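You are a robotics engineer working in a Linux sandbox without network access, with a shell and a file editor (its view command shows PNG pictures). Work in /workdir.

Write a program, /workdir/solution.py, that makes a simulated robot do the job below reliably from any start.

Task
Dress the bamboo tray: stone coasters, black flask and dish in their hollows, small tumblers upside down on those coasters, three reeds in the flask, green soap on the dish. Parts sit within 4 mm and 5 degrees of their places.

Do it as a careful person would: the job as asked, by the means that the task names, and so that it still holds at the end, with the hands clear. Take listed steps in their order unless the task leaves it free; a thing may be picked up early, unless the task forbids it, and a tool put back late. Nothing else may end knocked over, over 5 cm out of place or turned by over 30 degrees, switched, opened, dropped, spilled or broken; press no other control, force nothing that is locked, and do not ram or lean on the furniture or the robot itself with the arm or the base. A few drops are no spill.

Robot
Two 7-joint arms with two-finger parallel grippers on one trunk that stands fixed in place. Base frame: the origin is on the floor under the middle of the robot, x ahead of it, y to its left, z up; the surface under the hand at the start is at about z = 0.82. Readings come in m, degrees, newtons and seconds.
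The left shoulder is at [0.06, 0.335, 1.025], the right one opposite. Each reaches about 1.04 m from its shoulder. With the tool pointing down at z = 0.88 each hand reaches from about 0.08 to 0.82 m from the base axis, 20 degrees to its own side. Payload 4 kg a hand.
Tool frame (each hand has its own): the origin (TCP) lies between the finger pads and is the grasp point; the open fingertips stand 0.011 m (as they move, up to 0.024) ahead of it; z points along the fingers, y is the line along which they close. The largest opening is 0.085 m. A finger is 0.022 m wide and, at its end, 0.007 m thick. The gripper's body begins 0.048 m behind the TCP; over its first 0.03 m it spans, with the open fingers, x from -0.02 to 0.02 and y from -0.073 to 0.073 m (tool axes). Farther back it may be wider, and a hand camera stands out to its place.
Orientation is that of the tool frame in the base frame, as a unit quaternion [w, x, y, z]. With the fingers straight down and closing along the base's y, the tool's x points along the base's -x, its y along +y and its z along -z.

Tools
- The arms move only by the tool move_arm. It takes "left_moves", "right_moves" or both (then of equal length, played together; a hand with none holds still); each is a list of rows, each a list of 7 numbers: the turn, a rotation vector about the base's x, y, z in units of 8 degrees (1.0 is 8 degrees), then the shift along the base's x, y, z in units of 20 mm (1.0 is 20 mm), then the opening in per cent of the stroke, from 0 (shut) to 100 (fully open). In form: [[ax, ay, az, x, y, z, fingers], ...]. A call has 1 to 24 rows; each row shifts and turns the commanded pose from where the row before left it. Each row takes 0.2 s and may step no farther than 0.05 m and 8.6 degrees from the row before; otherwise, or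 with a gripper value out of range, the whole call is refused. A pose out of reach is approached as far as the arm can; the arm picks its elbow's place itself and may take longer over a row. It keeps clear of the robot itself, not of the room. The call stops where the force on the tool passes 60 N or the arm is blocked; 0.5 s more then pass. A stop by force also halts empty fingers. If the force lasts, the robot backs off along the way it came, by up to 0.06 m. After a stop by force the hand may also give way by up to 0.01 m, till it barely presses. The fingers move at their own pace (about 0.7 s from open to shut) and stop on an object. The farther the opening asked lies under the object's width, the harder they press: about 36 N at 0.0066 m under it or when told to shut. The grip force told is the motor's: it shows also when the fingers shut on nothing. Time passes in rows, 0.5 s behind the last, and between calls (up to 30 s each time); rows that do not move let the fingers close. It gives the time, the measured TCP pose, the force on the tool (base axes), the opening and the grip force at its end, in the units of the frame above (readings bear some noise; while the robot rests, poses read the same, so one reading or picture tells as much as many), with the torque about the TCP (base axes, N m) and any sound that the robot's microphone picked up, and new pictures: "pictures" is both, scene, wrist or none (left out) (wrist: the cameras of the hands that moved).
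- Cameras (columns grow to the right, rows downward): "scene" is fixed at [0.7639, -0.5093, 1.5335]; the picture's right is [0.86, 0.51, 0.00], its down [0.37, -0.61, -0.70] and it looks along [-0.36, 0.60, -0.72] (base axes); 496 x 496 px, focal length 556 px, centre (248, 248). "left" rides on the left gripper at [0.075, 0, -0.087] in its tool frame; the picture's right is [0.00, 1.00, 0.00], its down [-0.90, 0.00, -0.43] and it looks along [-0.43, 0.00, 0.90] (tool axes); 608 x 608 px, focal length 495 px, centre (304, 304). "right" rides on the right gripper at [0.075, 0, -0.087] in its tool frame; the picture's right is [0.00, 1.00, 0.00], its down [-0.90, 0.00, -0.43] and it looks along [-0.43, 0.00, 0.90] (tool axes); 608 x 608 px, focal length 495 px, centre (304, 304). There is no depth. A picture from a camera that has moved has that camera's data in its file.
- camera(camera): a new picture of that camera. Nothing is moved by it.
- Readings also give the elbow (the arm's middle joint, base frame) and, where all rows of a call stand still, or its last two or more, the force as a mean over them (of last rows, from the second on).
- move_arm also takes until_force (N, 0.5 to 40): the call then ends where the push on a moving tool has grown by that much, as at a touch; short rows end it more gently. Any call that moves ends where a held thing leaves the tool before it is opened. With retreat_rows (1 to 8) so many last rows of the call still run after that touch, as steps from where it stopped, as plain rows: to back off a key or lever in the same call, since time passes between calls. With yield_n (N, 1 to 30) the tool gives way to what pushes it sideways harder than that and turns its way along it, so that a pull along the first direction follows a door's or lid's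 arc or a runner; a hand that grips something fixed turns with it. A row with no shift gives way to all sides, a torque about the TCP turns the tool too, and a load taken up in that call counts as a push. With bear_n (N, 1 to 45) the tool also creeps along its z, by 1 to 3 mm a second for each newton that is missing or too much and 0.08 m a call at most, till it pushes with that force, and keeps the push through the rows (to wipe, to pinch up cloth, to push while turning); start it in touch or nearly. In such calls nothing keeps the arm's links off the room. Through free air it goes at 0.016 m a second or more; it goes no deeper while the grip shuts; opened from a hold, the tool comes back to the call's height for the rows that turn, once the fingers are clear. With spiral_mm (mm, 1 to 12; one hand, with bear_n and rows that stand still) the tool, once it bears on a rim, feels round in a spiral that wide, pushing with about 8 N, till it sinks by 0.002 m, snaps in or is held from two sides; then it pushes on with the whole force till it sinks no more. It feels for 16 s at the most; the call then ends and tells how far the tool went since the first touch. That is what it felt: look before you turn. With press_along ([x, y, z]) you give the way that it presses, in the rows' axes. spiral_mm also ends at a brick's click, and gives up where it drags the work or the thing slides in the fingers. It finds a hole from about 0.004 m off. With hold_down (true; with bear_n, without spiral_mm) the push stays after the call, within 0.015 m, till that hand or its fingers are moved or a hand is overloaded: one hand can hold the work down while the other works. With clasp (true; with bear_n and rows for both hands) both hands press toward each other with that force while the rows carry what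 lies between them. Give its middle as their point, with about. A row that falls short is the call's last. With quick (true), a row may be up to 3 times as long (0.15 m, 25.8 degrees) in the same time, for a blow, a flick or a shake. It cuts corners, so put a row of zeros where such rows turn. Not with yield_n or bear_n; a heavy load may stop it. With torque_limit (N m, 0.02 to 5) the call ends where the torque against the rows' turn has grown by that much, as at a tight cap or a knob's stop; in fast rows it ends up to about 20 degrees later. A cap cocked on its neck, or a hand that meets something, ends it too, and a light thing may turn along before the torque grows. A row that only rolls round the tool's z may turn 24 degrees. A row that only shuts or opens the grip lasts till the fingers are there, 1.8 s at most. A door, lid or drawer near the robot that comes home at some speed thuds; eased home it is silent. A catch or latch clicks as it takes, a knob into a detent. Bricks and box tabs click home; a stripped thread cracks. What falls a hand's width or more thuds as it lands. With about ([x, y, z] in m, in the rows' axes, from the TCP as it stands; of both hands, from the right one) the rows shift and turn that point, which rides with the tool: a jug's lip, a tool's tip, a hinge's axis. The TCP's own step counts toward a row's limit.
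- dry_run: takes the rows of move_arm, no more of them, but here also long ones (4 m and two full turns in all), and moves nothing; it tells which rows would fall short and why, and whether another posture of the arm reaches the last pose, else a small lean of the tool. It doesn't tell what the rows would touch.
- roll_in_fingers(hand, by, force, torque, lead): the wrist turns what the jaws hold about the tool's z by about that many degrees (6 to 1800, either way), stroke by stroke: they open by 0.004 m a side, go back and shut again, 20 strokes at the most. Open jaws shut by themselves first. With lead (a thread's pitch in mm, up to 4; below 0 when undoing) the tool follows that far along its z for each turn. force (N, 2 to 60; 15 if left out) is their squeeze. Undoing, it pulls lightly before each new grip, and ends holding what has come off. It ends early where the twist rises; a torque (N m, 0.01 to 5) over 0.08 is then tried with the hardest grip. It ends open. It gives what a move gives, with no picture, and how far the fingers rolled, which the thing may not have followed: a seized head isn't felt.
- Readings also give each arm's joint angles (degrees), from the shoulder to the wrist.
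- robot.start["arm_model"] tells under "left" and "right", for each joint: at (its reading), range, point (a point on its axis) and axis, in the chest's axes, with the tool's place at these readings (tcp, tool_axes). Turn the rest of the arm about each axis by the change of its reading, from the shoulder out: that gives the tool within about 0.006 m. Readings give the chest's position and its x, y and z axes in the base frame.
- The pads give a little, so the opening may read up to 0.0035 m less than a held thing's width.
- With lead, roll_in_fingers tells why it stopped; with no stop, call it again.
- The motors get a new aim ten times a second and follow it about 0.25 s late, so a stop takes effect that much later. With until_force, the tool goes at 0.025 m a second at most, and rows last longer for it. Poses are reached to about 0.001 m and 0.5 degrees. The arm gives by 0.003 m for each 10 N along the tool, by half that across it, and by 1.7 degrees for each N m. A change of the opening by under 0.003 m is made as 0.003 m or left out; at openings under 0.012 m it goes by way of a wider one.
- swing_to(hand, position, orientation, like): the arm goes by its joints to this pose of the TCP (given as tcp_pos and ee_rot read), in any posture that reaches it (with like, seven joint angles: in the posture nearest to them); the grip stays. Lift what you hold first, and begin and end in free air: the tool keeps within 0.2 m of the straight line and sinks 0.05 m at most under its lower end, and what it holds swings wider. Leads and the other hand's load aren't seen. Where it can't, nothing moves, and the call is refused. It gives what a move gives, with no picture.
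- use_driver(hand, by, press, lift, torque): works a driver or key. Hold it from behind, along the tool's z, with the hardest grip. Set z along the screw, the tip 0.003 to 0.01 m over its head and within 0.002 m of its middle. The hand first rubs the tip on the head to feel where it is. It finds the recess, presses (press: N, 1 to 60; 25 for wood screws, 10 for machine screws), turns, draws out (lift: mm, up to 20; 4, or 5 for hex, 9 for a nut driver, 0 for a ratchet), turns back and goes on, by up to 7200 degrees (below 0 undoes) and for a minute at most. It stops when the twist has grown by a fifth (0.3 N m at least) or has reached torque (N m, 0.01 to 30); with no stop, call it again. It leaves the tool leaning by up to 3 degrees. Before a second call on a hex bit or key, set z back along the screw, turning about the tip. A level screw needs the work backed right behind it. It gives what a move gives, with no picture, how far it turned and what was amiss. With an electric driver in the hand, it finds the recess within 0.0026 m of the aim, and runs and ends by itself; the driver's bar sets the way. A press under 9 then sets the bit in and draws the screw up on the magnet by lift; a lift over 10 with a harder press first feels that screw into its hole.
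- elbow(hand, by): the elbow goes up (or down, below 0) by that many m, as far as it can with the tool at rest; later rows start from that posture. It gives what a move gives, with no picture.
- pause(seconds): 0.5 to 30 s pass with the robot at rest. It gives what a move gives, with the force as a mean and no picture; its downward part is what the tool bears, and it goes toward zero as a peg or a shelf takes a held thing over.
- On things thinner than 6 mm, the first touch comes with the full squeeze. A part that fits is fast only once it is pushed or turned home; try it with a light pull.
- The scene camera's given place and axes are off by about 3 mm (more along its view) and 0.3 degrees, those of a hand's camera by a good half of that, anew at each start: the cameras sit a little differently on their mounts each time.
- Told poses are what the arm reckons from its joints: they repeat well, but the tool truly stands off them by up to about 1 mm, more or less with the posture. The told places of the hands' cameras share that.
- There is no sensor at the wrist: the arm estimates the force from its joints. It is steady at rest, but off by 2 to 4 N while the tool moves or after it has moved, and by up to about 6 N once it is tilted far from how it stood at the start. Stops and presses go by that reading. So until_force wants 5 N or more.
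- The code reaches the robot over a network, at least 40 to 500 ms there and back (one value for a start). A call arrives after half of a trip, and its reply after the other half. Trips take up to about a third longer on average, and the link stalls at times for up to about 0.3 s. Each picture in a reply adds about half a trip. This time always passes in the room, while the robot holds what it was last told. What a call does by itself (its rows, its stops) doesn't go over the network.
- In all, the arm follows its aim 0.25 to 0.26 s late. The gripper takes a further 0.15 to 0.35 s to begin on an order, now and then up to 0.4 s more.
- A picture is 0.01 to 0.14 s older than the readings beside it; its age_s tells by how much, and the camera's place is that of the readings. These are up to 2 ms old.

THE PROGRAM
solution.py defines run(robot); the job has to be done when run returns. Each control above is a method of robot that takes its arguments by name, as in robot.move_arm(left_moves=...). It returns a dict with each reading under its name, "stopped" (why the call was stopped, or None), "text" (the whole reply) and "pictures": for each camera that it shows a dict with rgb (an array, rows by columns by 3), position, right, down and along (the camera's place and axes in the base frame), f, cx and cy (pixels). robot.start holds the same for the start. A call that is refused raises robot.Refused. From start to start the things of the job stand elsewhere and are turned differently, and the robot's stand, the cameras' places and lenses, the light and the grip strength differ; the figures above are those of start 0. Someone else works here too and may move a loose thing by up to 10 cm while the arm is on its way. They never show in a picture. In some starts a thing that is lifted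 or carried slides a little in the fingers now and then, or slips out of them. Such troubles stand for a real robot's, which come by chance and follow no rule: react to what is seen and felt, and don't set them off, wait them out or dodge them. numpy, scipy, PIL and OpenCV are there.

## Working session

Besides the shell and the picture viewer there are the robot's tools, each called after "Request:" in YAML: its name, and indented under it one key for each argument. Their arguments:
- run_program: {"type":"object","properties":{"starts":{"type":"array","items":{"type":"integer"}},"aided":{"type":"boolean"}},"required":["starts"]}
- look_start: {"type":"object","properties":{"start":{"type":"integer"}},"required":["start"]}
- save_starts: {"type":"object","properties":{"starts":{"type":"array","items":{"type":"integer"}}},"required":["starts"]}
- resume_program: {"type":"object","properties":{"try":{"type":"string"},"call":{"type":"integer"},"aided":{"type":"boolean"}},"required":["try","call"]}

Start 0 reads:
time: 0.0
left_tcp_pos: [0.4355, 0.1468, 1.0813]
left_ee_rot: [0.0, 0.001, 1.0, 0.0]
left_force: [0.0, 0.0, 0.0]
left_moment: [0.0, 0.0, 0.0]
left_gripper_width: 0.0853
left_finger_force: 0.0
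left_joint angles: [5.3, 16.8, -28.3, 82.2, 7.9, 83.0, 146.5]
left_elbow: [0.1789, 0.325, 1.4278]
right_tcp_pos: [0.4038, -0.2206, 1.1579]
right_ee_rot: [0.001, 0.0, 1.0, 0.001]
right_force: [0.0, 0.0, 0.0]
right_moment: [0.0, 0.0, 0.0]
right_gripper_width: 0.0853
right_finger_force: 0.0
right_joint angles: [-35.6, 18.2, -75.1, 77.7, 17.7, 97.0, 143.6]
right_elbow: [0.1559, -0.4108, 1.4261]
chest position: [0.0001, 0.0001, 1.0248]
chest axes: [[1.0, -0.0002, 0.0], [0.0002, 1.0, 0.0], [0.0, 0.0, 1.0]]
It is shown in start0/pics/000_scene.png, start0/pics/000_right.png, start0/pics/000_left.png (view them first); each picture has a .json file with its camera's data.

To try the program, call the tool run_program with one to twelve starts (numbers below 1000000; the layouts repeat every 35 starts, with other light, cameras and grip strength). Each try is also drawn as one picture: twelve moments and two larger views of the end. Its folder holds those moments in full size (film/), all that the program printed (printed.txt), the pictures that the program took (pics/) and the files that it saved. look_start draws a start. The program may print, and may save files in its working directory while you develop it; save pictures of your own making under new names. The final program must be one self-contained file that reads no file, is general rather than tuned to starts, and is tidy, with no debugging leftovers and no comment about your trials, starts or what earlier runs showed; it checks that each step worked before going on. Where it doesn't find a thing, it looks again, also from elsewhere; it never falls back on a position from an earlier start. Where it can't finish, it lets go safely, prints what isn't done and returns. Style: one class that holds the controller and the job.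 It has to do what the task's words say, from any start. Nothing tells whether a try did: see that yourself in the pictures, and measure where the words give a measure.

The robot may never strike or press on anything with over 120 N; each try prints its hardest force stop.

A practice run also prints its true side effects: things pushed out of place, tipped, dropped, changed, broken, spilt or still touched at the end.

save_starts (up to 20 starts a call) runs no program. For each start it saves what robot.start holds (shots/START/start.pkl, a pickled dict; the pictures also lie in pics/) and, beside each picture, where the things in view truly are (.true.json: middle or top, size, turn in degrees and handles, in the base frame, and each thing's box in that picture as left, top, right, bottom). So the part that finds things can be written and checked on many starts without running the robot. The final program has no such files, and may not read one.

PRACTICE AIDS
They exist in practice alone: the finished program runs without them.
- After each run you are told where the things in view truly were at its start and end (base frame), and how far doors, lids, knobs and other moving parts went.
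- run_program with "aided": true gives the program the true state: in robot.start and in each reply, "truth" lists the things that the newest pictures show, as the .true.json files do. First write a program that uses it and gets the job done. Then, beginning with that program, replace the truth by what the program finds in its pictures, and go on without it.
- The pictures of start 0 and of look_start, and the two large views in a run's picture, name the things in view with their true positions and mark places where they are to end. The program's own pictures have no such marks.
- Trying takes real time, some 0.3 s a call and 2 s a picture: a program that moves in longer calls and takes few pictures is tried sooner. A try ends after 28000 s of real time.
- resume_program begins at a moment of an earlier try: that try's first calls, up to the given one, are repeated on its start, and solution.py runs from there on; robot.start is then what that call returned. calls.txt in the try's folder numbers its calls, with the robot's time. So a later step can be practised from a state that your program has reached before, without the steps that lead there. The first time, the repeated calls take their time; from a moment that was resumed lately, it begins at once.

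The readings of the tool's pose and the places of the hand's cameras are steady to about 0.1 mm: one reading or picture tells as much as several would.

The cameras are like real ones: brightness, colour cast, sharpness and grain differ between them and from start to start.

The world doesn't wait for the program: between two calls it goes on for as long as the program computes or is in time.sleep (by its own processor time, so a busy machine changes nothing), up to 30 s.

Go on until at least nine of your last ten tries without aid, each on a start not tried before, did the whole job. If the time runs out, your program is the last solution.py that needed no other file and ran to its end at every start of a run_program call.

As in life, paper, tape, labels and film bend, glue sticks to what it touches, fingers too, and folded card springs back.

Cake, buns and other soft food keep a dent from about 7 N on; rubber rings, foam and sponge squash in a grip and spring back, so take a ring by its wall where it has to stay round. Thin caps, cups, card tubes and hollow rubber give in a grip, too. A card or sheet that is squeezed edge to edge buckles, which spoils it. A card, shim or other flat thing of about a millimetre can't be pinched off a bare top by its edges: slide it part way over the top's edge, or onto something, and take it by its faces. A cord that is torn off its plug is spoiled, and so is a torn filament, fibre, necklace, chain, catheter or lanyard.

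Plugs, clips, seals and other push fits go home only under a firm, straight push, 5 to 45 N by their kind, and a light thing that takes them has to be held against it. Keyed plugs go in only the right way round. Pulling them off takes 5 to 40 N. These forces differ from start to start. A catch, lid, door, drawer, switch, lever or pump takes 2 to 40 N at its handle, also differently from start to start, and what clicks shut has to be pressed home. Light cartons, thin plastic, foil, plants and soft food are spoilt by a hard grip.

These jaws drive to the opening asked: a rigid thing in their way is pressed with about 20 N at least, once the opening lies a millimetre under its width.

```bash
cd /workdir && ls -laR . | head -50 && for f in start0/pics/*.json; do echo $f; cat $f; echo; done; nproc; free -g; python3 -V; pip list 2>/dev/null | head -50
```

```text
.:
total 16
drwxr-xr-x  4 agent agent 4096 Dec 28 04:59 .
drwxr-xr-x 22 root  root  4096 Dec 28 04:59 ..
drwxr-xr-x  2 agent agent 4096 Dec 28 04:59 pics
drwxr-xr-x  3 agent agent 4096 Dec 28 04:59 start0

./pics:
total 8
drwxr-xr-x 2 agent agent 4096 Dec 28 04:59 .
drwxr-xr-x 4 agent agent 4096 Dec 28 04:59 ..

./start0:
total 12
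drwxr-xr-x 3 agent agent 4096 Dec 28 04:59 .
drwxr-xr-x 4 agent agent 4096 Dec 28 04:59 ..
drwxr-xr-x 2 agent agent 4096 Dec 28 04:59 pics

./start0/pics:
total 1308
drwxr-xr-x 2 agent agent   4096 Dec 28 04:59 .
drwxr-xr-x 3 agent agent   4096 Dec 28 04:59 ..
-rw-r--r-- 1 agent agent    195 Jan  1  1970 000_left.json
-rw-r--r-- 1 agent agent 535887 Jan  1  1970 000_left.png
-rw-r--r-- 1 agent agent    196 Jan  1  1970 000_right.json
-rw-r--r-- 1 agent agent 431335 Jan  1  1970 000_right.png
-rw-r--r-- 1 agent agent    196 Jan  1  1970 000_scene.json
-rw-r--r-- 1 agent agent 347219 Jan  1  1970 000_scene.png
start0/pics/000_left.json
{"position": [0.3604, 0.1471, 1.169], "right": [0.0018, 1.0, -0.0002], "down": [0.9028, -0.0016, 0.4299], "along": [0.4299, -0.001, -0.9028], "f": 494.8, "cx": 304.0, "cy": 304.0, "age_s": 0.109}
start0/pics/000_right.json
{"position": [0.3301, -0.2205, 1.2445], "right": [0.0007, 1.0, 0.0027], "down": [0.9021, -0.0017, 0.4315], "along": [0.4315, 0.0021, -0.9021], "f": 494.8, "cx": 304.0, "cy": 304.0, "age_s": 0.095}
start0/pics/000_scene.json
{"position": [0.7639, -0.5093, 1.5335], "right": [0.8576, 0.5144, 0.0], "down": [0.3683, -0.614, -0.6981], "along": [-0.3591, 0.5986, -0.716], "f": 556.4, "cx": 248.0, "cy": 248.0, "age_s": 0.109}
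2
               total        used        free      shared  buff/cache   available
Mem:               3           0           3           0           0           3
Swap:              0           0           0
Python 3.13.15
```

View /workdir/start0/pics/000_scene.png

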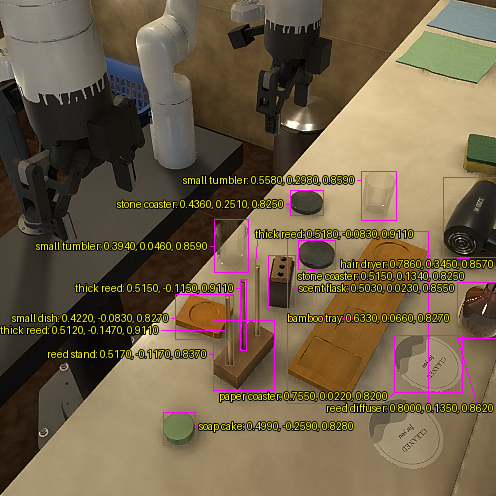

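View /workdir/start0/pics/000_right.png

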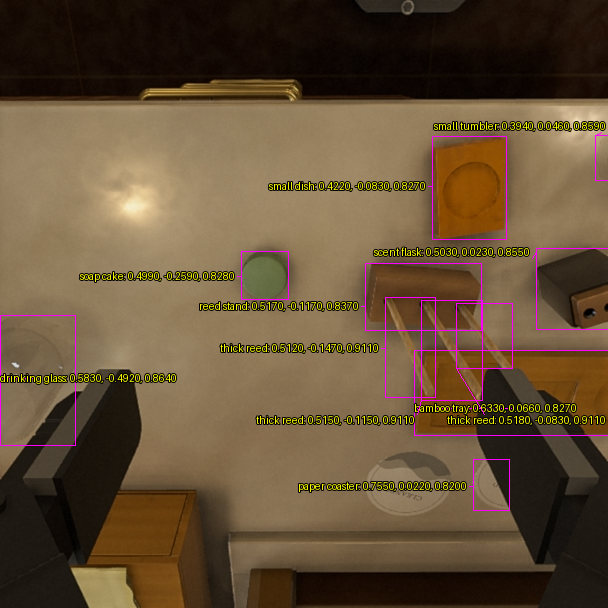

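View /workdir/start0/pics/000_left.png

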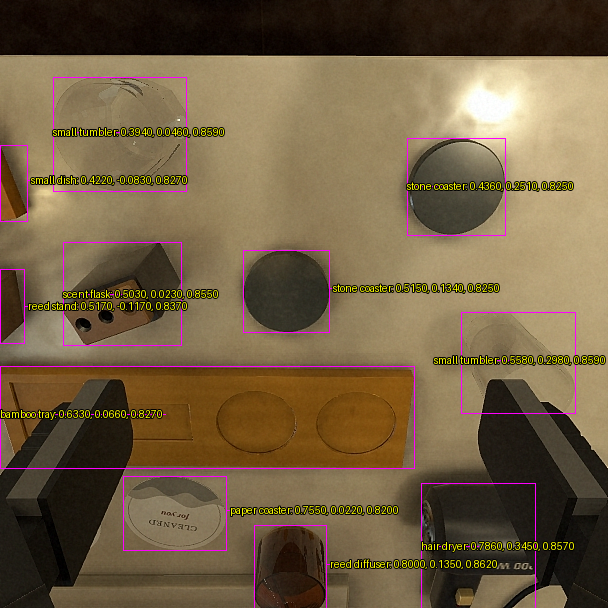

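Request:
save_starts:
  starts: [0,1,2,3,4,5,6,7,8,9,10,11,12,13,14,15,16,17,18,19]

```text
shots/0: start.pkl, pics/000_scene.true.json, pics/000_right.true.json, pics/000_left.true.json
shots/1: start.pkl, pics/000_scene.true.json, pics/000_right.true.json, pics/000_left.true.json
shots/2: start.pkl, pics/000_scene.true.json, pics/000_right.true.json, pics/000_left.true.json
shots/3: start.pkl, pics/000_scene.true.json, pics/000_right.true.json, pics/000_left.true.json
shots/4: start.pkl, pics/000_scene.true.json, pics/000_right.true.json, pics/000_left.true.json
shots/5: start.pkl, pics/000_scene.true.json, pics/000_right.true.json, pics/000_left.true.json
shots/6: start.pkl, pics/000_scene.true.json, pics/000_right.true.json, pics/000_left.true.json
shots/7: start.pkl, pics/000_scene.true.json, pics/000_right.true.json, pics/000_left.true.json
shots/8: start.pkl, pics/000_scene.true.json, pics/000_right.true.json, pics/000_left.true.json
shots/9: start.pkl, pics/000_scene.true.json, pics/000_right.true.json, pics/000_left.true.json
shots/10: start.pkl, pics/000_scene.true.json, pics/000_right.true.json, pics/000_left.true.json
shots/11: start.pkl, pics/000_scene.true.json, pics/000_right.true.json, pics/000_left.true.json
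shots/12: start.pkl, pics/000_scene.true.json, pics/000_right.true.json, pics/000_left.true.json
shots/13: start.pkl, pics/000_scene.true.json, pics/000_right.true.json, pics/000_left.true.json
shots/14: start.pkl, pics/000_scene.true.json, pics/000_right.true.json, pics/000_left.true.json
shots/15: start.pkl, pics/000_scene.true.json, pics/000_right.true.json, pics/000_left.true.json
shots/16: start.pkl, pics/000_scene.true.json, pics/000_right.true.json, pics/000_left.true.json
shots/17: start.pkl, pics/000_scene.true.json, pics/000_right.true.json, pics/000_left.true.json
shots/18: start.pkl, pics/000_scene.true.json, pics/000_right.true.json, pics/000_left.true.json
shots/19: start.pkl, pics/000_scene.true.json, pics/000_right.true.json, pics/000_left.true.json
```

```bash
cd /workdir && python3 -c "
import numpy, scipy, cv2, PIL
print(numpy.__version__, scipy.__version__, cv2.__version__, PIL.__version__)
try:
    import matplotlib; print('mpl', matplotlib.__version__)
except Exception as e: print(e)
for m in ['torch','sklearn','skimage','numba','mujoco']:
    try:
        __import__(m); print(m,'ok')
    except Exception as e: print(e)
"; which gcc g++ cc
```

```text
2.3.5 1.16.1 4.12.0 12.3.0
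No module named 'matplotlib'
No module named 'torch'
No module named 'sklearn'
No module named 'skimage'
No module named 'numba'
mujoco okwhich: no gcc in (/usr/local/sbin:/usr/local/bin:/usr/sbin:/usr/bin:/sbin:/bin)
which: no g++ in (/usr/local/sbin:/usr/local/bin:/usr/sbin:/usr/bin:/sbin:/bin)
which: no cc in (/usr/local/sbin:/usr/local/bin:/usr/sbin:/usr/bin:/sbin:/bin)
```

Request:
save_starts:
  starts: [20,21,22,23,24,25,26,27,28,29,30,31,32,33,34,35,36,37,38,39]

```text
shots/20: start.pkl, pics/000_scene.true.json, pics/000_right.true.json, pics/000_left.true.json
shots/21: start.pkl, pics/000_scene.true.json, pics/000_right.true.json, pics/000_left.true.json
shots/22: start.pkl, pics/000_scene.true.json, pics/000_right.true.json, pics/000_left.true.json
shots/23: start.pkl, pics/000_scene.true.json, pics/000_right.true.json, pics/000_left.true.json
shots/24: start.pkl, pics/000_scene.true.json, pics/000_right.true.json, pics/000_left.true.json
shots/25: start.pkl, pics/000_scene.true.json, pics/000_right.true.json, pics/000_left.true.json
shots/26: start.pkl, pics/000_scene.true.json, pics/000_right.true.json, pics/000_left.true.json
shots/27: start.pkl, pics/000_scene.true.json, pics/000_right.true.json, pics/000_left.true.json
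shots/28: start.pkl, pics/000_scene.true.json, pics/000_right.true.json, pics/000_left.true.json
shots/29: start.pkl, pics/000_scene.true.json, pics/000_right.true.json, pics/000_left.true.json
shots/30: start.pkl, pics/000_scene.true.json, pics/000_right.true.json, pics/000_left.true.json
shots/31: start.pkl, pics/000_scene.true.json, pics/000_right.true.json, pics/000_left.true.json
shots/32: start.pkl, pics/000_scene.true.json, pics/000_right.true.json, pics/000_left.true.json
shots/33: start.pkl, pics/000_scene.true.json, pics/000_right.true.json, pics/000_left.true.json
shots/34: start.pkl, pics/000_scene.true.json, pics/000_right.true.json, pics/000_left.true.json
shots/35: start.pkl, pics/000_scene.true.json, pics/000_right.true.json, pics/000_left.true.json
shots/36: start.pkl, pics/000_scene.true.json, pics/000_right.true.json, pics/000_left.true.json
shots/37: start.pkl, pics/000_scene.true.json, pics/000_right.true.json, pics/000_left.true.json
shots/38: start.pkl, pics/000_scene.true.json, pics/000_right.true.json, pics/000_left.true.json
shots/39: start.pkl, pics/000_scene.true.json, pics/000_right.true.json, pics/000_left.true.json
```

```bash
cd /workdir && ls -R shots/0 pics | head -30; cat shots/0/pics/000_scene.true.json; echo; python3 -c "
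import pickle
s=pickle.load(open('shots/0/start.pkl','rb'))
for k,v in s.items():
    if k=='pictures':
        for c,p in v.items(): print(c,{a:(b if a!='rgb' else b.shape) for a,b in p.items()})
    else: print(k,':',v)
"
```

```text
pics:

shots/0:
pics
start.pkl

shots/0/pics:
000_left.json
000_left.png
000_left.true.json
000_right.json
000_right.png
000_right.true.json
000_scene.json
000_scene.png
000_scene.true.json
{"time_s": 0.0, "things": [{"name": "bamboo tray", "centre": [0.633, 0.066, 0.827], "size": [0.34, 0.096, 0.014], "yaw": -91.0, "tilt": 0, "foot_top_z": [0.82, 0.834], "box": [287, 231, 428, 403]}, {"name": "stone coaster", "centre": [0.436, 0.251, 0.825], "size": [0.064, 0.064, 0.011], "yaw": -154.0, "tilt": 0, "foot_top_z": [0.82, 0.831], "box": [290, 190, 323, 215]}, {"name": "small tumbler", "centre": [0.558, 0.298, 0.859], "size": [0.056, 0.055, 0.078], "yaw": 80.0, "tilt": 0, "foot_top_z": [0.82, 0.898], "box": [361, 171, 396, 220]}, {"name": "stone coaster", "centre": [0.515, 0.134, 0.825], "size": [0.064, 0.064, 0.011], "yaw": -101.0, "tilt": 0, "foot_top_z": [0.82, 0.831], "box": [298, 240, 335, 269]}, {"name": "small tumbler", "centre": [0.394, 0.046, 0.859], "size": [0.056, 0.055, 0.078], "yaw": 103.0, "tilt": 0, "foot_top_z": [0.82, 0.898], "box": [214, 219, 248, 272]}, {"name": "scent flask", "centre": [0.503, 0.023, 0.855], "size": [0.054, 0.036, 0.07], "yaw": -69.0, "tilt": 0, "foot_top_z": [0.82, 0.89], "box": [268, 255, 295, 309]}, {"name": "thick reed", "centre": [0.518, -0.083, 0.911], "size": [0.006, 0.006, 0.17], "yaw": -95.0, "tilt": 2, "foot_top_z": [0.826, 0.996], "box": [255, 265, 259, 335]}, {"name": "thick reed", "centre": [0.515, -0.115, 0.911], "size": [0.006, 0.006, 0.17], "yaw": -95.0, "tilt": 2, "foot_top_z": [0.826, 0.996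], "box": [240, 279, 246, 350]}, {"name": "thick reed", "centre": [0.512, -0.147, 0.911], "size": [0.006, 0.006, 0.17], "yaw": -95.0, "tilt": 2, "foot_top_z": [0.826, 0.996], "box": [225, 295, 233, 365]}, {"name": "small dish", "centre": [0.422, -0.083, 0.827], "size": [0.056, 0.076, 0.015], "yaw": -81.0, "tilt": 0, "foot_top_z": [0.82, 0.835], "box": [175, 294, 233, 339]}, {"name": "soap cake", "centre": [0.499, -0.259, 0.828], "size": [0.042, 0.042, 0.017], "yaw": 176.0, "tilt": 0, "foot_top_z": [0.82, 0.837], "box": [163, 412, 195, 445]}, {"name": "reed stand", "centre": [0.517, -0.117, 0.837], "size": [0.092, 0.044, 0.034], "yaw": -95.0, "tilt": 0, "foot_top_z": [0.82, 0.854], "box": [213, 320, 274, 390]}, {"name": "hair dryer", "centre": [0.786, 0.345, 0.857], "size": [0.174, 0.185, 0.074], "yaw": -90.0, "tilt": 0, "foot_top_z": [0.82, 0.894], "box": [443, 177, 496, 257]}, {"name": "paper coaster", "centre": [0.755, 0.022, 0.82], "size": [0.1, 0.1, 0.0], "yaw": -103.0, "tilt": 0, "foot_top_z": [0.82, 0.82], "box": [394, 335, 462, 392]}, {"name": "reed diffuser", "centre": [0.8, 0.135, 0.862], "size": [0.066, 0.066, 0.084], "yaw": -90.0, "tilt": 0, "foot_top_z": [0.82, 0.904], "box": [457, 282, 496, 338]}, {"name": "drinking glass", "centre": [0.583, -0.492, 0.864], "size": [0.089, 0.087, 0.088], "yaw": -83.0, "tilt": 0, "foot_top_z": [0.82, 0.908]}]}
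stopped : None
text : time: 0.0
left_tcp_pos: [0.4355, 0.1468, 1.0813]
left_ee_rot: [0.0, 0.001, 1.0, 0.0]
left_force: [0.0, 0.0, 0.0]
left_moment: [0.0, 0.0, 0.0]
left_gripper_width: 0.0853
left_finger_force: 0.0
left_joint angles: [5.3, 16.8, -28.3, 82.2, 7.9, 83.0, 146.5]
left_elbow: [0.1789, 0.325, 1.4278]
right_tcp_pos: [0.4038, -0.2206, 1.1579]
right_ee_rot: [0.001, 0.0, 1.0, 0.001]
right_force: [0.0, 0.0, 0.0]
right_moment: [0.0, 0.0, 0.0]
right_gripper_width: 0.0853
right_finger_force: 0.0
right_joint angles: [-35.6, 18.2, -75.1, 77.7, 17.7, 97.0, 143.6]
right_elbow: [0.1559, -0.4108, 1.4261]
chest position: [0.0001, 0.0001, 1.0248]
chest axes: [[1.0, -0.0002, 0.0], [0.0002, 1.0, 0.0], [0.0, 0.0, 1.0]]
time : 0.0
left_tcp_pos : [0.4355, 0.1468, 1.0813]
left_ee_rot : [0.0, 0.001, 1.0, 0.0]
left_force : [0.0, 0.0, 0.0]
left_moment : [0.0, 0.0, 0.0]
left_gripper_width : 0.0853
left_finger_force : 0.0
left_joint angles : [5.3, 16.8, -28.3, 82.2, 7.9, 83.0, 146.5]
left_elbow : [0.1789, 0.325, 1.4278]
right_tcp_pos : [0.4038, -0.2206, 1.1579]
right_ee_rot : [0.001, 0.0, 1.0, 0.001]
right_force : [0.0, 0.0, 0.0]
right_moment : [0.0, 0.0, 0.0]
right_gripper_width : 0.0853
right_finger_force : 0.0
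right_joint angles : [-35.6, 18.2, -75.1, 77.7, 17.7, 97.0, 143.6]
right_elbow : [0.1559, -0.4108, 1.4261]
chest position : [0.0001, 0.0001, 1.0248]
chest axes : [[1.0, -0.0002, 0.0], [0.0002, 1.0, 0.0], [0.0, 0.0, 1.0]]
scene {'position': array([ 0.7639, -0.5093,  1.5335]), 'right': array([0.8576, 0.5144, 0.    ]), 'down': array([ 0.3683, -0.614 , -0.6981]), 'along': array([-0.3591,  0.5986, -0.716 ]), 'f': 556.4, 'cx': 248.0, 'cy': 248.0, 'age_s': 0.109, 'rgb': (496, 496, 3)}
right {'position': array([ 0.3301, -0.2205,  1.2445]), 'right': array([7.0e-04, 1.0e+00, 2.7e-03]), 'down': array([ 0.9021, -0.0017,  0.4315]), 'along': array([ 0.4315,  0.0021, -0.9021]), 'f': 494.8, 'cx': 304.0, 'cy': 304.0, 'age_s': 0.095, 'rgb': (608, 608, 3)}
left {'position': array([0.3604, 0.1471, 1.169 ]), 'right': array([ 1.8e-03,  1.0e+00, -2.0e-04]), 'down': array([ 0.9028, -0.0016,  0.4299]), 'along': array([ 0.4299, -0.001 , -0.9028]), 'f': 494.8, 'cx': 304.0, 'cy': 304.0, 'age_s': 0.109, 'rgb': (608, 608, 3)}
arm_model : {'left': {'at': [5.3, 16.83, -28.33, 82.17, 7.92, 82.99, 146.53], 'range': [[-175.0, 175.0], [-126.0, 126.0], [-175.0, 175.0], [2.0, 145.0], [-175.0, 175.0], [-117.0, 117.0], [-175.0, 175.0]], 'point': [[0.06, 0.33, -0.1284], [0.0605, 0.3354, 0.0], [0.1217, 0.3361, 0.2014], [0.179, 0.3251, 0.4036], [0.3479, 0.2054, 0.3791], [0.4354, 0.1471, 0.3661], [0.4353, 0.1469, 0.1987]], 'axis': [[0.0, 0.0, -1.0], [0.0924, 0.9957, 0.0], [0.2883, -0.0267, 0.9572], [0.5336, 0.8345, -0.1374], [0.8269, -0.5489, -0.1221], [0.553, 0.8332, -0.0006], [-0.0003, -0.0005, -1.0]], 'slides': [False, False, False, False, False, False, False], 'tcp': [0.4352, 0.1468, 0.0566], 'tool_axes': [[-1.0, 0.0017, 0.0003], [0.0017, 1.0, -0.0005], [-0.0003, -0.0005, -1.0]]}, 'right': {'at': [-35.64, 18.2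, -75.07, 77.68, 17.66, 96.98, 143.58], 'range': [[-175.0, 175.0], [-126.0, 126.0], [-175.0, 175.0], [2.0, 145.0], [-175.0, 175.0], [-117.0, 117.0], [-175.0, 175.0]], 'point': [[0.06, -0.33, -0.1284], [0.0569, -0.3344, 0.0], [0.1066, -0.3778, 0.1999], [0.1562, -0.4114, 0.4016], [0.3188, -0.2839, 0.4294], [0.4033, -0.2214, 0.4426], [0.4035, -0.2208, 0.2751]], 'axis': [[0.0, 0.0, 1.0], [0.5827, 0.8127, 0.0], [-0.2539, 0.182, -0.95], [-0.5958, 0.7442, 0.3018], [-0.7986, -0.589, -0.1241], [-0.5936, 0.8047, 0.0008], [-0.0017, -0.0023, 1.0]], 'slides': [False, False, False, False, False, False, False], 'tcp': [0.4037, -0.2205, 0.1331], 'tool_axes': [[-1.0, 0.0002, -0.0017], [0.0002, 1.0, 0.0023], [0.0017, 0.0023, -1.0]]}}
```

```bash
cd /workdir && cat > stats.py <<'E'
import json,glob,pickle,numpy as np
for s in range(40):
    things={}
    for c in ['scene','left','right']:
        for t in json.load(open(f'shots/{s}/pics/000_{c}.true.json'))['things']:
            things[(t['name'],tuple(t['centre']))]=t
    st=pickle.load(open(f'shots/{s}/start.pkl','rb'))
    print('==',s, st['left_tcp_pos'],st['right_tcp_pos'], st['pictures']['scene']['position'],st['pictures']['scene']['along'],st['pictures']['scene']['f'],st['pictures']['left']['f'],st['pictures']['right']['f'], st['chest position'])
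    if s<12:
      for k in sorted(things):
        t=things[k]
        print('   ',t['name'],t['centre'],t['size'],t['yaw'],t['tilt'],t['foot_top_z'])
E
python3 stats.py
```

```text
== 0 [0.4355, 0.1468, 1.0813] [0.4038, -0.2206, 1.1579] [ 0.7639 -0.5093  1.5335] [-0.3591  0.5986 -0.716 ] 556.4 494.8 494.8 [0.0001, 0.0001, 1.0248]
    bamboo tray [0.633, 0.066, 0.827] [0.34, 0.096, 0.014] -91.0 0 [0.82, 0.834]
    drinking glass [0.583, -0.492, 0.864] [0.089, 0.087, 0.088] -83.0 0 [0.82, 0.908]
    hair dryer [0.786, 0.345, 0.857] [0.174, 0.185, 0.074] -90.0 0 [0.82, 0.894]
    paper coaster [0.755, 0.022, 0.82] [0.1, 0.1, 0.0] -103.0 0 [0.82, 0.82]
    reed diffuser [0.8, 0.135, 0.862] [0.066, 0.066, 0.084] -90.0 0 [0.82, 0.904]
    reed stand [0.517, -0.117, 0.837] [0.092, 0.044, 0.034] -95.0 0 [0.82, 0.854]
    scent flask [0.503, 0.023, 0.855] [0.054, 0.036, 0.07] -69.0 0 [0.82, 0.89]
    small dish [0.422, -0.083, 0.827] [0.056, 0.076, 0.015] -81.0 0 [0.82, 0.835]
    small tumbler [0.394, 0.046, 0.859] [0.056, 0.055, 0.078] 103.0 0 [0.82, 0.898]
    small tumbler [0.558, 0.298, 0.859] [0.056, 0.055, 0.078] 80.0 0 [0.82, 0.898]
    soap cake [0.499, -0.259, 0.828] [0.042, 0.042, 0.017] 176.0 0 [0.82, 0.837]
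    stone coaster [0.436, 0.251, 0.825] [0.064, 0.064, 0.011] -154.0 0 [0.82, 0.831]
    stone coaster [0.515, 0.134, 0.825] [0.064, 0.064, 0.011] -101.0 0 [0.82, 0.831]
    thick reed [0.512, -0.147, 0.911] [0.006, 0.006, 0.17] -95.0 2 [0.826, 0.996]
    thick reed [0.515, -0.115, 0.911] [0.006, 0.006, 0.17] -95.0 2 [0.826, 0.996]
    thick reed [0.518, -0.083, 0.911] [0.006, 0.006, 0.17] -95.0 2 [0.826, 0.996]
== 1 [0.3521, 0.1334, 1.1703] [0.3956, -0.2347, 1.1644] [1.0653 0.2787 1.5513] [-0.6102 -0.3873 -0.6911] 576.2 494.8 494.8 [0.0, -0.0, 1.0249]
    bamboo tray [0.774, -0.041, 0.827] [0.34, 0.096, 0.014] -91.0 0 [0.82, 0.834]
    reed stand [0.671, -0.194, 0.837] [0.092, 0.044, 0.034] -85.0 0 [0.82, 0.854]
    scent flask [0.66, -0.091, 0.855] [0.054, 0.036, 0.07] -75.0 0 [0.82, 0.89]
    small dish [0.584, -0.171, 0.827] [0.056, 0.076, 0.015] -99.0 0 [0.82, 0.835]
    small tumbler [0.595, 0.1, 0.859] [0.056, 0.055, 0.078] 97.0 0 [0.82, 0.898]
    small tumbler [0.61, 0.189, 0.859] [0.056, 0.055, 0.078] -88.0 0 [0.82, 0.898]
    soap cake [0.574, -0.274, 0.828] [0.042, 0.042, 0.017] 158.0 0 [0.82, 0.837]
    stone coaster [0.636, 0.011, 0.825] [0.064, 0.064, 0.011] -83.0 0 [0.82, 0.831]
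    stone coaster [0.673, 0.105, 0.825] [0.064, 0.064, 0.011] -90.0 0 [0.82, 0.831]
    thick reed [0.666, -0.161, 0.911] [0.006, 0.006, 0.17] -85.0 2 [0.826, 0.996]
    thick reed [0.669, -0.192, 0.911] [0.006, 0.006, 0.17] -85.0 2 [0.826, 0.996]
    thick reed [0.671, -0.224, 0.911] [0.006, 0.006, 0.17] -85.0 2 [0.826, 0.996]
== 2 [0.4323, 0.1561, 1.1387] [0.423, -0.1795, 1.1572] [ 0.9714 -0.7526  1.8904] [-0.3114  0.5521 -0.7735] 681.4 494.8 494.8 [0.0, 0.0001, 1.0248]
    bamboo tray [0.797, -0.105, 0.827] [0.34, 0.096, 0.014] 87.0 0 [0.82, 0.834]
    reed stand [0.666, -0.175, 0.837] [0.092, 0.044, 0.034] -96.0 0 [0.82, 0.854]
    scent flask [0.644, -0.044, 0.855] [0.054, 0.036, 0.07] 112.0 0 [0.82, 0.89]
    small dish [0.572, -0.164, 0.827] [0.056, 0.076, 0.015] 4.0 0 [0.82, 0.835]
    small tumbler [0.56, -0.025, 0.859] [0.056, 0.055, 0.078] -144.0 0 [0.82, 0.898]
    small tumbler [0.566, 0.105, 0.859] [0.056, 0.055, 0.078] -71.0 0 [0.82, 0.898]
    soap cake [0.692, 0.039, 0.828] [0.042, 0.042, 0.017] -4.0 0 [0.82, 0.837]
    stone coaster [0.594, 0.189, 0.825] [0.064, 0.064, 0.011] -3.0 0 [0.82, 0.831]
    stone coaster [0.736, 0.184, 0.825] [0.064, 0.064, 0.011] -22.0 0 [0.82, 0.831]
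    thick reed [0.661, -0.205, 0.911] [0.006, 0.006, 0.17] -96.0 2 [0.826, 0.996]
    thick reed [0.665, -0.173, 0.911] [0.006, 0.006, 0.17] -96.0 2 [0.826, 0.996]
    thick reed [0.668, -0.141, 0.911] [0.006, 0.006, 0.17] -96.0 2 [0.826, 0.996]
== 3 [0.439, 0.1365, 1.1283] [0.4019, -0.2236, 1.1114] [0.8797 0.3363 1.6482] [-0.5318 -0.3541 -0.7693] 510.7 494.8 494.8 [-0.0002, -0.0, 1.0248]
    bamboo tray [0.629, -0.051, 0.827] [0.34, 0.096, 0.014] -90.0 0 [0.82, 0.834]
    hair dryer [0.786, 0.245, 0.857] [0.174, 0.185, 0.074] -90.0 0 [0.82, 0.894]
    reed stand [0.527, -0.213, 0.837] [0.092, 0.044, 0.034] -88.0 0 [0.82, 0.854]
    scent flask [0.47, -0.098, 0.855] [0.054, 0.036, 0.07] 125.0 0 [0.82, 0.89]
    small dish [0.501, -0.357, 0.827] [0.056, 0.076, 0.015] -91.0 0 [0.82, 0.835]
    small tumbler [0.378, -0.123, 0.859] [0.056, 0.055, 0.078] -136.0 0 [0.82, 0.898]
    small tumbler [0.509, 0.26, 0.859] [0.056, 0.055, 0.078] 8.0 0 [0.82, 0.898]
    soap cake [0.454, 0.081, 0.828] [0.042, 0.042, 0.017] 55.0 0 [0.82, 0.837]
    spent reed [0.8, 0.048, 0.917] [0.003, 0.003, 0.2] -90.0 25 [0.826, 1.009]
    stone coaster [0.484, 0.002, 0.825] [0.064, 0.064, 0.011] -95.0 0 [0.82, 0.831]
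    stone coaster [0.586, 0.178, 0.825] [0.064, 0.064, 0.011] -175.0 0 [0.82, 0.831]
    thick reed [0.524, -0.179, 0.911] [0.006, 0.006, 0.17] -88.0 2 [0.826, 0.996]
    thick reed [0.525, -0.211, 0.911] [0.006, 0.006, 0.17] -88.0 2 [0.826, 0.996]
    thick reed [0.526, -0.243, 0.911] [0.006, 0.006, 0.17] -88.0 2 [0.826, 0.996]
== 4 [0.4352, 0.326, 1.1245] [0.4702, -0.5704, 1.1029] [ 0.6679 -0.6194  1.802 ] [-0.1741  0.5782 -0.7971] 600.3 494.8 494.8 [0.0002, -0.0002, 1.0247]
    bamboo tray [0.672, 0.05, 0.827] [0.34, 0.096, 0.014] -91.0 0 [0.82, 0.834]
    drinking glass [0.633, -0.492, 0.864] [0.089, 0.087, 0.088] -83.0 0 [0.82, 0.908]
    scent flask [0.553, 0.06, 0.855] [0.054, 0.036, 0.07] 21.0 0 [0.82, 0.89]
    small dish [0.675, -0.212, 0.827] [0.056, 0.076, 0.015] -51.0 0 [0.82, 0.835]
    small tumbler [0.48, 0.341, 0.859] [0.056, 0.055, 0.078] -157.0 0 [0.82, 0.898]
    small tumbler [0.692, 0.345, 0.859] [0.056, 0.055, 0.078] 76.0 0 [0.82, 0.898]
    soap cake [0.463, 0.253, 0.828] [0.042, 0.042, 0.017] 54.0 0 [0.82, 0.837]
    stone coaster [0.453, 0.117, 0.825] [0.064, 0.064, 0.011] -121.0 0 [0.82, 0.831]
    stone coaster [0.562, 0.205, 0.825] [0.064, 0.064, 0.011] -89.0 0 [0.82, 0.831]
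    thick reed [0.533, -0.094, 0.911] [0.006, 0.006, 0.17] -95.0 2 [0.826, 0.996]
    thick reed [0.536, -0.062, 0.911] [0.006, 0.006, 0.17] -95.0 2 [0.826, 0.996]
    thick reed [0.539, -0.031, 0.911] [0.006, 0.006, 0.17] -95.0 2 [0.826, 0.996]
== 5 [0.4549, 0.0672, 1.093] [0.4221, -0.3425, 1.144] [ 0.8608 -0.6234  1.5189] [-0.4576  0.5632 -0.688 ] 510.9 494.8 494.8 [0.0, -0.0001, 1.0247]
    bamboo tray [0.635, -0.108, 0.827] [0.34, 0.096, 0.014] -90.0 0 [0.82, 0.834]
    hair dryer [0.786, 0.195, 0.857] [0.174, 0.185, 0.074] -90.0 0 [0.82, 0.894]Traceback (most recent call last):
  File "/workdir/stats.py", line 12, in <module>
    print('   ',t['name'],t['centre'],t['size'],t['yaw'],t['tilt'],t['foot_top_z'])
                                      ~^^^^^^^^
KeyError: 'size'
```

```bash
cd /workdir && cat > stats.py <<'E'
import json,glob,pickle,numpy as np
seen={}
for s in range(40):
    things={}
    for c in ['scene','left','right']:
        for t in json.load(open(f'shots/{s}/pics/000_{c}.true.json'))['things']:
            if 'size' not in t: 
                seen.setdefault(t['name'],[]).append((s,t)); continue
            things[(t['name'],tuple(t['centre']))]=t
    st=pickle.load(open(f'shots/{s}/start.pkl','rb'))
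    out=[]
    for k in sorted(things):
        t=things[k]
        ab={'bamboo tray':'TR','reed stand':'RS','scent flask':'FL','small dish':'DI','small tumbler':'TU','soap cake':'SO','stone coaster':'CO'}
        if t['name'] in ab: out.append('%s(%d,%d,%d)'%(ab[t['name']],t['centre'][0]*1000,t['centre'][1]*1000,t['yaw']))
        seen.setdefault((t['name'],tuple(t['size']),t['foot_top_z'][0]),[]).append(s)
    print(s,' '.join(out))
for k,v in seen.items(): print(k, len(v), v[:12] if isinstance(k,tuple) else v[:1])
E
python3 stats.py
python3 - <<'E'
import pickle,numpy as np,cv2
for k in range(5):
    ims=[pickle.load(open(f'/workdir/shots/{s}/start.pkl','rb'))['pictures']['scene']['rgb'] for s in range(k*8,k*8+8)]
    print([i.shape for i in ims])
    ims=[cv2.resize(i,(496,496)) for i in ims]
    m=np.vstack([np.hstack(ims[:4]),np.hstack(ims[4:])])
    cv2.imwrite(f'/tmp/scene{k}.png',m[...,::-1])
E
```

```text
0 TR(633,66,-91) RS(517,-117,-95) FL(503,23,-69) DI(422,-83,-81) TU(394,46,103) TU(558,298,80) SO(499,-259,176) CO(436,251,-154) CO(515,134,-101)
1 TR(774,-41,-91) RS(671,-194,-85) FL(660,-91,-75) DI(584,-171,-99) TU(595,100,97) TU(610,189,-88) SO(574,-274,158) CO(636,11,-83) CO(673,105,-90)
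2 TR(797,-105,87) RS(666,-175,-96) FL(644,-44,112) DI(572,-164,4) TU(560,-25,-144) TU(566,105,-71) SO(692,39,-4) CO(594,189,-3) CO(736,184,-22)
3 TR(629,-51,-90) RS(527,-213,-88) FL(470,-98,125) DI(501,-357,-91) TU(378,-123,-136) TU(509,260,8) SO(454,81,55) CO(484,2,-95) CO(586,178,-175)
4 TR(672,50,-91) FL(553,60,21) DI(675,-212,-51) TU(480,341,-157) TU(692,345,76) SO(463,253,54) CO(453,117,-121) CO(562,205,-89)
5 TR(635,-108,-90) RS(520,-293,-92) FL(628,-377,-162) DI(433,-267,-85) TU(417,-42,-77) TU(429,146,8) SO(479,-178,93) CO(515,-39,-84) CO(555,173,-159)
6 TR(689,37,88) RS(578,-127,-90) FL(580,39,-112) DI(494,-106,-7) TU(448,137,-112) TU(462,238,163) SO(475,6,38) CO(561,176,136) CO(653,340,-5)
7 TR(678,98,-92) FL(764,-161,-115) DI(527,-183,27) TU(461,258,-75) TU(532,134,47) SO(590,443,-19) CO(521,40,79) CO(563,245,2)
8 TR(675,10,-92) FL(478,-243,-166) DI(578,-264,-141) TU(481,286,-71) TU(526,25,-30) SO(478,188,-121) CO(559,158,-91) CO(659,246,3)
9 TR(736,-4,-89) RS(632,-117,-95) FL(577,-309,-57) DI(545,-129,-136) TU(510,2,75) TU(536,156,32) SO(675,-314,15) CO(554,285,71) CO(691,235,-122)
10 TR(688,-129,-91) RS(584,-222,-91) FL(470,-60,166) DI(493,-162,75) TU(518,107,47) TU(575,292,-121) SO(534,-336,128) CO(581,-5,-95) CO(624,160,124)
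11 TR(670,60,-90) RS(561,-70,-86) FL(448,-1,-176) DI(582,-181,-142) TU(461,233,-155) TU(512,127,129) SO(577,-287,-113) CO(593,360,-87) CO(689,-205,5)
12 TR(722,19,93) FL(717,-253,161) DI(510,-142,40) TU(508,135,-139) TU(601,146,168) SO(528,-261,-143) CO(566,6,36) CO(636,319,20)
13 TR(676,-21,-89) RS(555,-169,-100) FL(470,-60,-86) DI(455,-189,160) TU(494,303,-48) TU(562,-42,-68) SO(576,-276,-4) CO(540,92,-116) CO(607,241,-62)
14 TR(635,-100,-90) RS(528,-274,-103) FL(502,-99,-111) DI(430,-257,-128) TU(394,-62,-29) TU(415,64,-95) SO(400,-148,-94) CO(468,157,170) CO(531,2,-173)
15 TR(685,5,-91) RS(595,-188,-91) FL(582,-20,-90) DI(489,-238,77) TU(467,208,75) TU(667,268,87) SO(501,-129,-143) CO(511,62,-2) CO(567,179,-80)
16 TR(783,-73,-90) RS(659,-182,-96) FL(660,-90,-84) DI(556,-158,114) TU(595,7,82) TU(637,287,64) SO(557,-280,91) CO(684,-11,-6) CO(686,181,-163)
17 TR(679,35,-93) RS(575,-77,-79) FL(479,82,115) DI(561,-257,152) TU(469,218,-119) TU(476,-84,61) SO(466,-1,102) CO(567,134,-6) CO(666,360,-102)
18 TR(686,-110,-90) RS(590,-284,-101) FL(552,65,-145) DI(504,-359,6) TU(453,100,-80) TU(485,-31,142) SO(557,-159,23) CO(573,-45,-90) CO(660,141,116)
19 TR(670,42,-90) RS(576,-85,-86) FL(548,350,-96) DI(482,-31,56) TU(492,-224,141) TU(495,257,-87) SO(728,-207,-54) CO(562,99,-78) CO(573,205,-90)
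20 TR(787,112,-90) RS(647,-70,-99) FL(678,77,-76) DI(553,-77,57) TU(554,253,-86) TU(587,141,167) SO(554,29,-10) CO(671,204,-95) CO(679,295,-17)
21 TR(735,-100,-90) RS(627,-245,-90) FL(660,-411,-6) DI(526,-304,-70) TU(515,-96,-48) TU(531,198,100) SO(742,-377,60) CO(565,70,-104) CO(619,-132,20)
22 TR(737,-14,98) RS(627,-45,-90) FL(563,-140,80) DI(529,13,-77) TU(488,327,52) TU(547,222,1) SO(601,114,179) CO(520,107,-95) CO(696,251,-17)
23 TR(677,-3,-89) FL(486,140,-8) DI(486,-147,97) TU(530,250,148) TU(568,130,-8) SO(465,60,-177) CO(504,-26,10) CO(639,274,84)
24 TR(686,-48,-86) RS(558,-103,-100) FL(457,-181,99) DI(459,-73,-93) TU(441,205,-108) TU(551,17,173) SO(547,124,-122) CO(504,357,-43) CO(616,286,-151)
25 TR(685,-50,-90) RS(552,-175,-103) FL(489,116,1) DI(539,-299,-51) TU(439,-66,11) TU(642,231,48) SO(536,-79,156) CO(572,121,-105) CO(573,14,-82)
26 TR(685,50,-90) RS(597,-114,-93) FL(501,-211,88) DI(516,-108,165) TU(451,224,-70) TU(469,136,75) SO(434,12,-100) CO(544,4,-119) CO(679,322,174)
27 TR(735,100,-90) RS(614,-15,-89) FL(634,138,-26) DI(519,-7,-56) TU(528,164,-113) TU(543,263,-90) SO(714,-189,6) CO(628,243,16) CO(648,346,48)
28 TR(785,-50,-90) RS(661,-209,-83) FL(728,-307,-30) DI(556,-231,-2) TU(570,-46,-122) TU(580,122,4) SO(561,-140,57) CO(676,47,123) CO(731,215,-3)
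29 TR(682,-16,-90) RS(582,-120,-102) FL(547,-9,-13) DI(476,-208,9) TU(459,-1,-156) TU(566,280,-145) SO(697,-263,7) CO(478,147,9) CO(576,110,-75)
30 TR(735,-100,-90) RS(636,-244,-95) FL(523,-368,-20) DI(542,-272,-94) TU(519,-144,95) TU(611,211,-144) SO(679,-399,108) CO(547,42,-88) CO(607,-114,154)
31 TR(685,-100,-90) RS(564,-272,-107) FL(585,-112,-116) DI(463,-225,-133) TU(499,53,-40) TU(663,-366,159) SO(503,-365,178) CO(489,-73,-100) CO(661,147,-48)
32 TR(772,-53,-92) RS(670,-170,-91) FL(660,-75,-76) DI(579,-257,59) TU(563,101,-97) TU(588,12,102) SO(746,-326,179) CO(656,308,11) CO(663,210,-34)
33 TR(785,-50,-90) RS(663,-202,-90) FL(660,-109,9) DI(574,-227,15) TU(563,-55,40) TU(657,277,139) SO(684,-352,-157) CO(643,59,141) CO(755,190,-17)
34 TR(725,-152,90) RS(627,-245,-90) FL(528,-57,60) DI(524,-183,-176) TU(526,54,16) TU(558,-307,-81) SO(590,213,16) CO(617,-74,-100) CO(726,164,-90)
35 TR(633,66,-91) RS(517,-117,-95) FL(503,23,-69) DI(422,-83,-81) TU(394,46,103) TU(558,298,80) SO(499,-259,176) CO(436,251,-154) CO(515,134,-101)
36 TR(774,-41,-91) RS(671,-194,-85) FL(660,-91,-75) DI(584,-171,-99) TU(595,100,97) TU(610,189,-88) SO(574,-274,158) CO(636,11,-83) CO(673,105,-90)
37 TR(797,-105,87) RS(666,-175,-96) FL(644,-44,112) DI(572,-164,4) TU(560,-25,-144) TU(566,105,-71) SO(692,39,-4) CO(594,189,-3) CO(736,184,-22)
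38 TR(629,-51,-90) RS(527,-212,-88) FL(470,-98,125) DI(501,-357,-91) TU(378,-123,-136) TU(509,260,8) SO(454,81,55) CO(484,3,-95) CO(586,178,-175)
39 TR(672,50,-91) RS(538,-64,-95) FL(553,60,21) DI(675,-212,-51) TU(480,341,-157) TU(692,345,76) SO(463,253,54) CO(453,117,-121) CO(562,205,-89)
('bamboo tray', (0.34, 0.096, 0.014), 0.82) 40 [0, 1, 2, 3, 4, 5, 6, 7, 8, 9, 10, 11]
('drinking glass', (0.089, 0.087, 0.088), 0.82) 7 [0, 4, 6, 7, 8, 9, 23]
('hair dryer', (0.174, 0.185, 0.074), 0.82) 12 [0, 3, 5, 10, 14, 18, 21, 25, 26, 31, 35, 39]
('paper coaster', (0.1, 0.1, 0.0), 0.82) 3 [0, 25, 35]
('reed diffuser', (0.066, 0.066, 0.084), 0.82) 5 [0, 5, 14, 31, 35]
('reed stand', (0.092, 0.044, 0.034), 0.82) 35 [0, 1, 2, 3, 5, 6, 9, 10, 11, 13, 14, 15]
('scent flask', (0.054, 0.036, 0.07), 0.82) 40 [0, 1, 2, 3, 4, 5, 6, 7, 8, 9, 10, 11]
('small dish', (0.056, 0.076, 0.015), 0.82) 40 [0, 1, 2, 3, 4, 5, 6, 7, 8, 9, 10, 11]
('small tumbler', (0.056, 0.055, 0.078), 0.82) 80 [0, 0, 1, 1, 2, 2, 3, 3, 4, 4, 5, 5]
('soap cake', (0.042, 0.042, 0.017), 0.82) 40 [0, 1, 2, 3, 4, 5, 6, 7, 8, 9, 10, 11]
('stone coaster', (0.064, 0.064, 0.011), 0.82) 80 [0, 0, 1, 1, 2, 2, 3, 3, 4, 4, 5, 5]
('thick reed', (0.006, 0.006, 0.17), 0.826) 120 [0, 0, 0, 1, 1, 1, 2, 2, 2, 3, 3, 3]
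('spent reed', (0.003, 0.003, 0.2), 0.826) 9 [3, 5, 10, 14, 21, 26, 31, 35, 39]
hair dryer switch 12 [(5, {'name': 'hair dryer switch', 'centre': [0.807, 0.148, 0.869], 'handles': [[0.807, 0.148, 0.87]], 'moves': 'slides', 'axis': [-0.99, 0.0, 0.14], 'now': -0.0, 'shut_open': [0.0, 0.016]})]
cleaning cloth 3 [(33, {'name': 'cleaning cloth', 'centre': [0.647, 0.898, 0.823], 'corners': [[0.757, 1.005, 0.823], [0.537, 1.013, 0.823], [0.531, 0.795, 0.823], [0.751, 0.788, 0.823]], 'top_z': 0.825, 'own_corners': [[0.537, 1.013, 0.823], [0.531, 0.795, 0.823], [0.751, 0.788, 0.823], [0.757, 1.005, 0.823]], 'lies_open': 1.0})]
[(496, 496, 3), (496, 496, 3), (496, 496, 3), (496, 496, 3), (496, 496, 3), (496, 496, 3), (496, 496, 3), (496, 496, 3)]
[(496, 496, 3), (496, 496, 3), (496, 496, 3), (496, 496, 3), (496, 496, 3), (496, 496, 3), (496, 496, 3), (496, 496, 3)]
[(496, 496, 3), (496, 496, 3), (496, 496, 3), (496, 496, 3), (496, 496, 3), (496, 496, 3), (496, 496, 3), (496, 496, 3)]
[(496, 496, 3), (496, 496, 3), (496, 496, 3), (496, 496, 3), (496, 496, 3), (496, 496, 3), (496, 496, 3), (496, 496, 3)]
[(496, 496, 3), (496, 496, 3), (496, 496, 3), (496, 496, 3), (496, 496, 3), (496, 496, 3), (496, 496, 3), (496, 496, 3)]
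```

View /tmp/scene0.png

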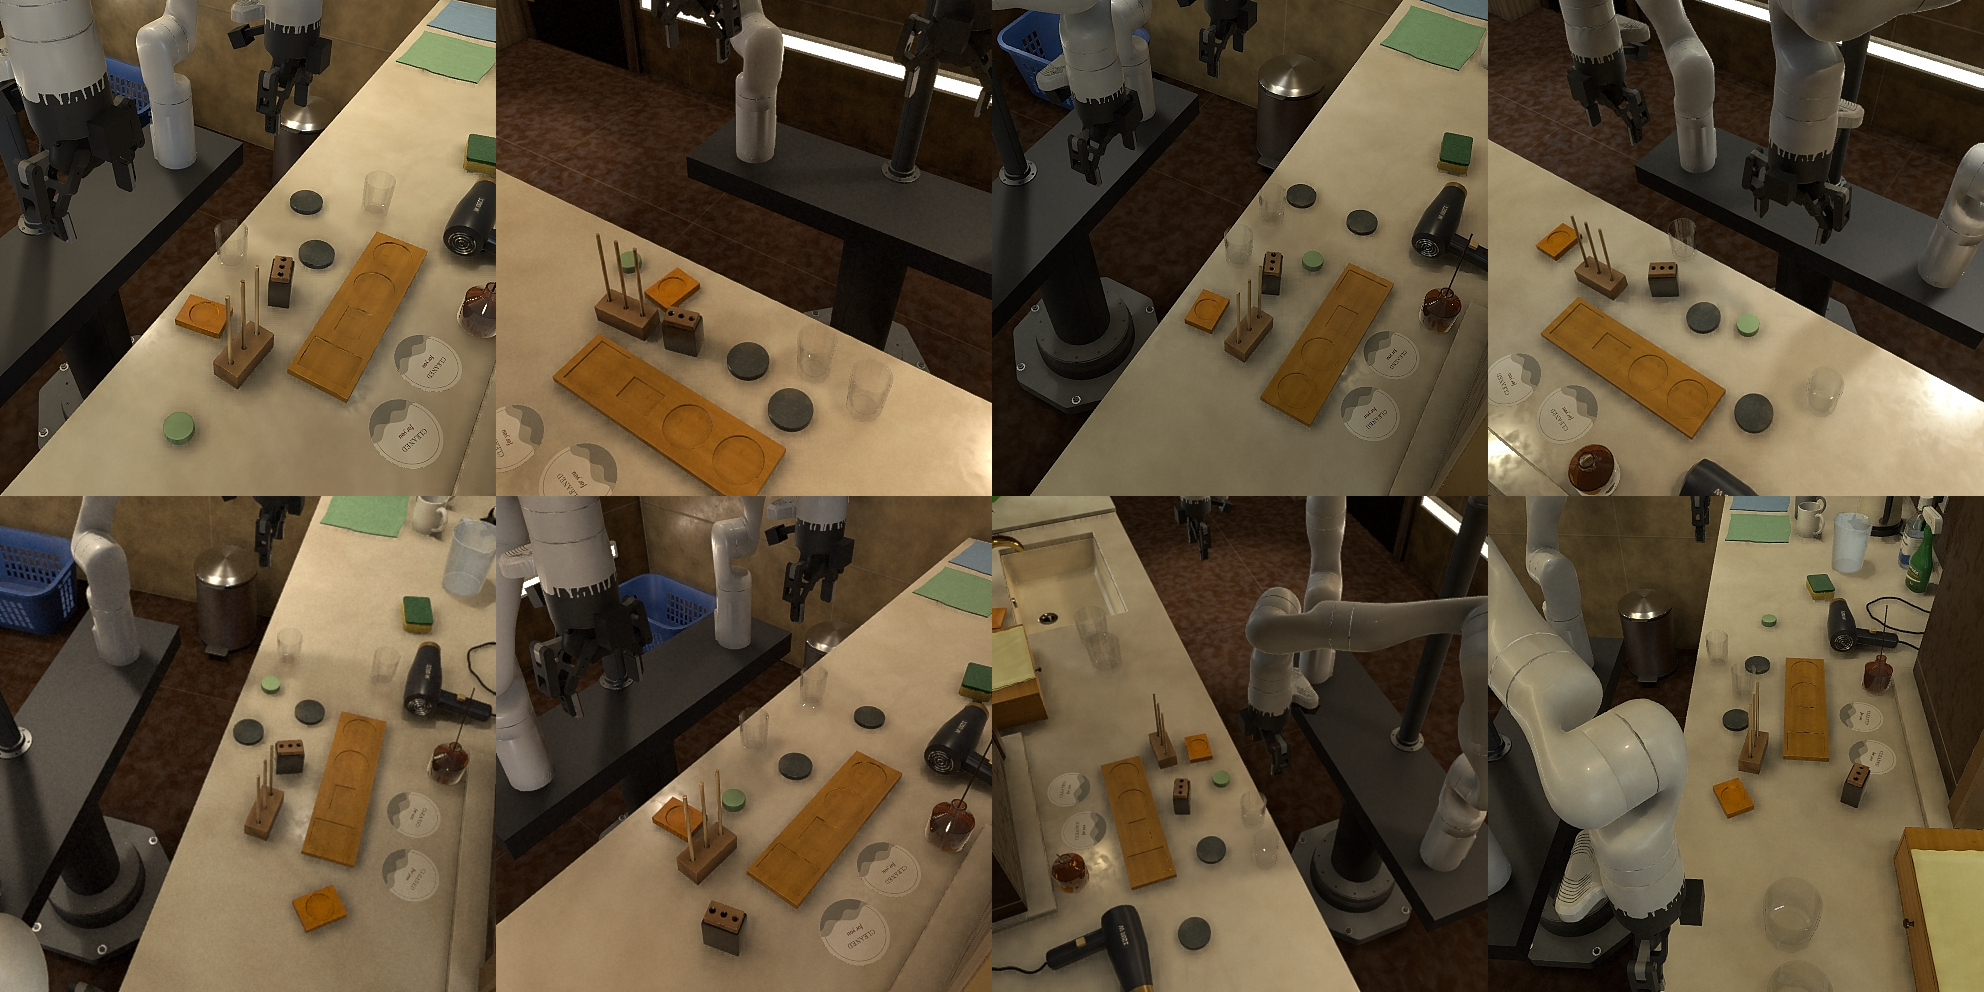

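```bash
cd /workdir && python3 - <<'E'
import pickle,numpy as np,cv2
for k in range(5):
  for c in ['left','right']:
    ims=[pickle.load(open(f'/workdir/shots/{s}/start.pkl','rb'))['pictures'][c]['rgb'] for s in range(k*6,k*6+6)]
    m=np.vstack([np.hstack(ims[:3]),np.hstack(ims[3:])])
    cv2.imwrite(f'/tmp/{c}{k}.png',m[...,::-1])
E
```

```text
(no output)
```

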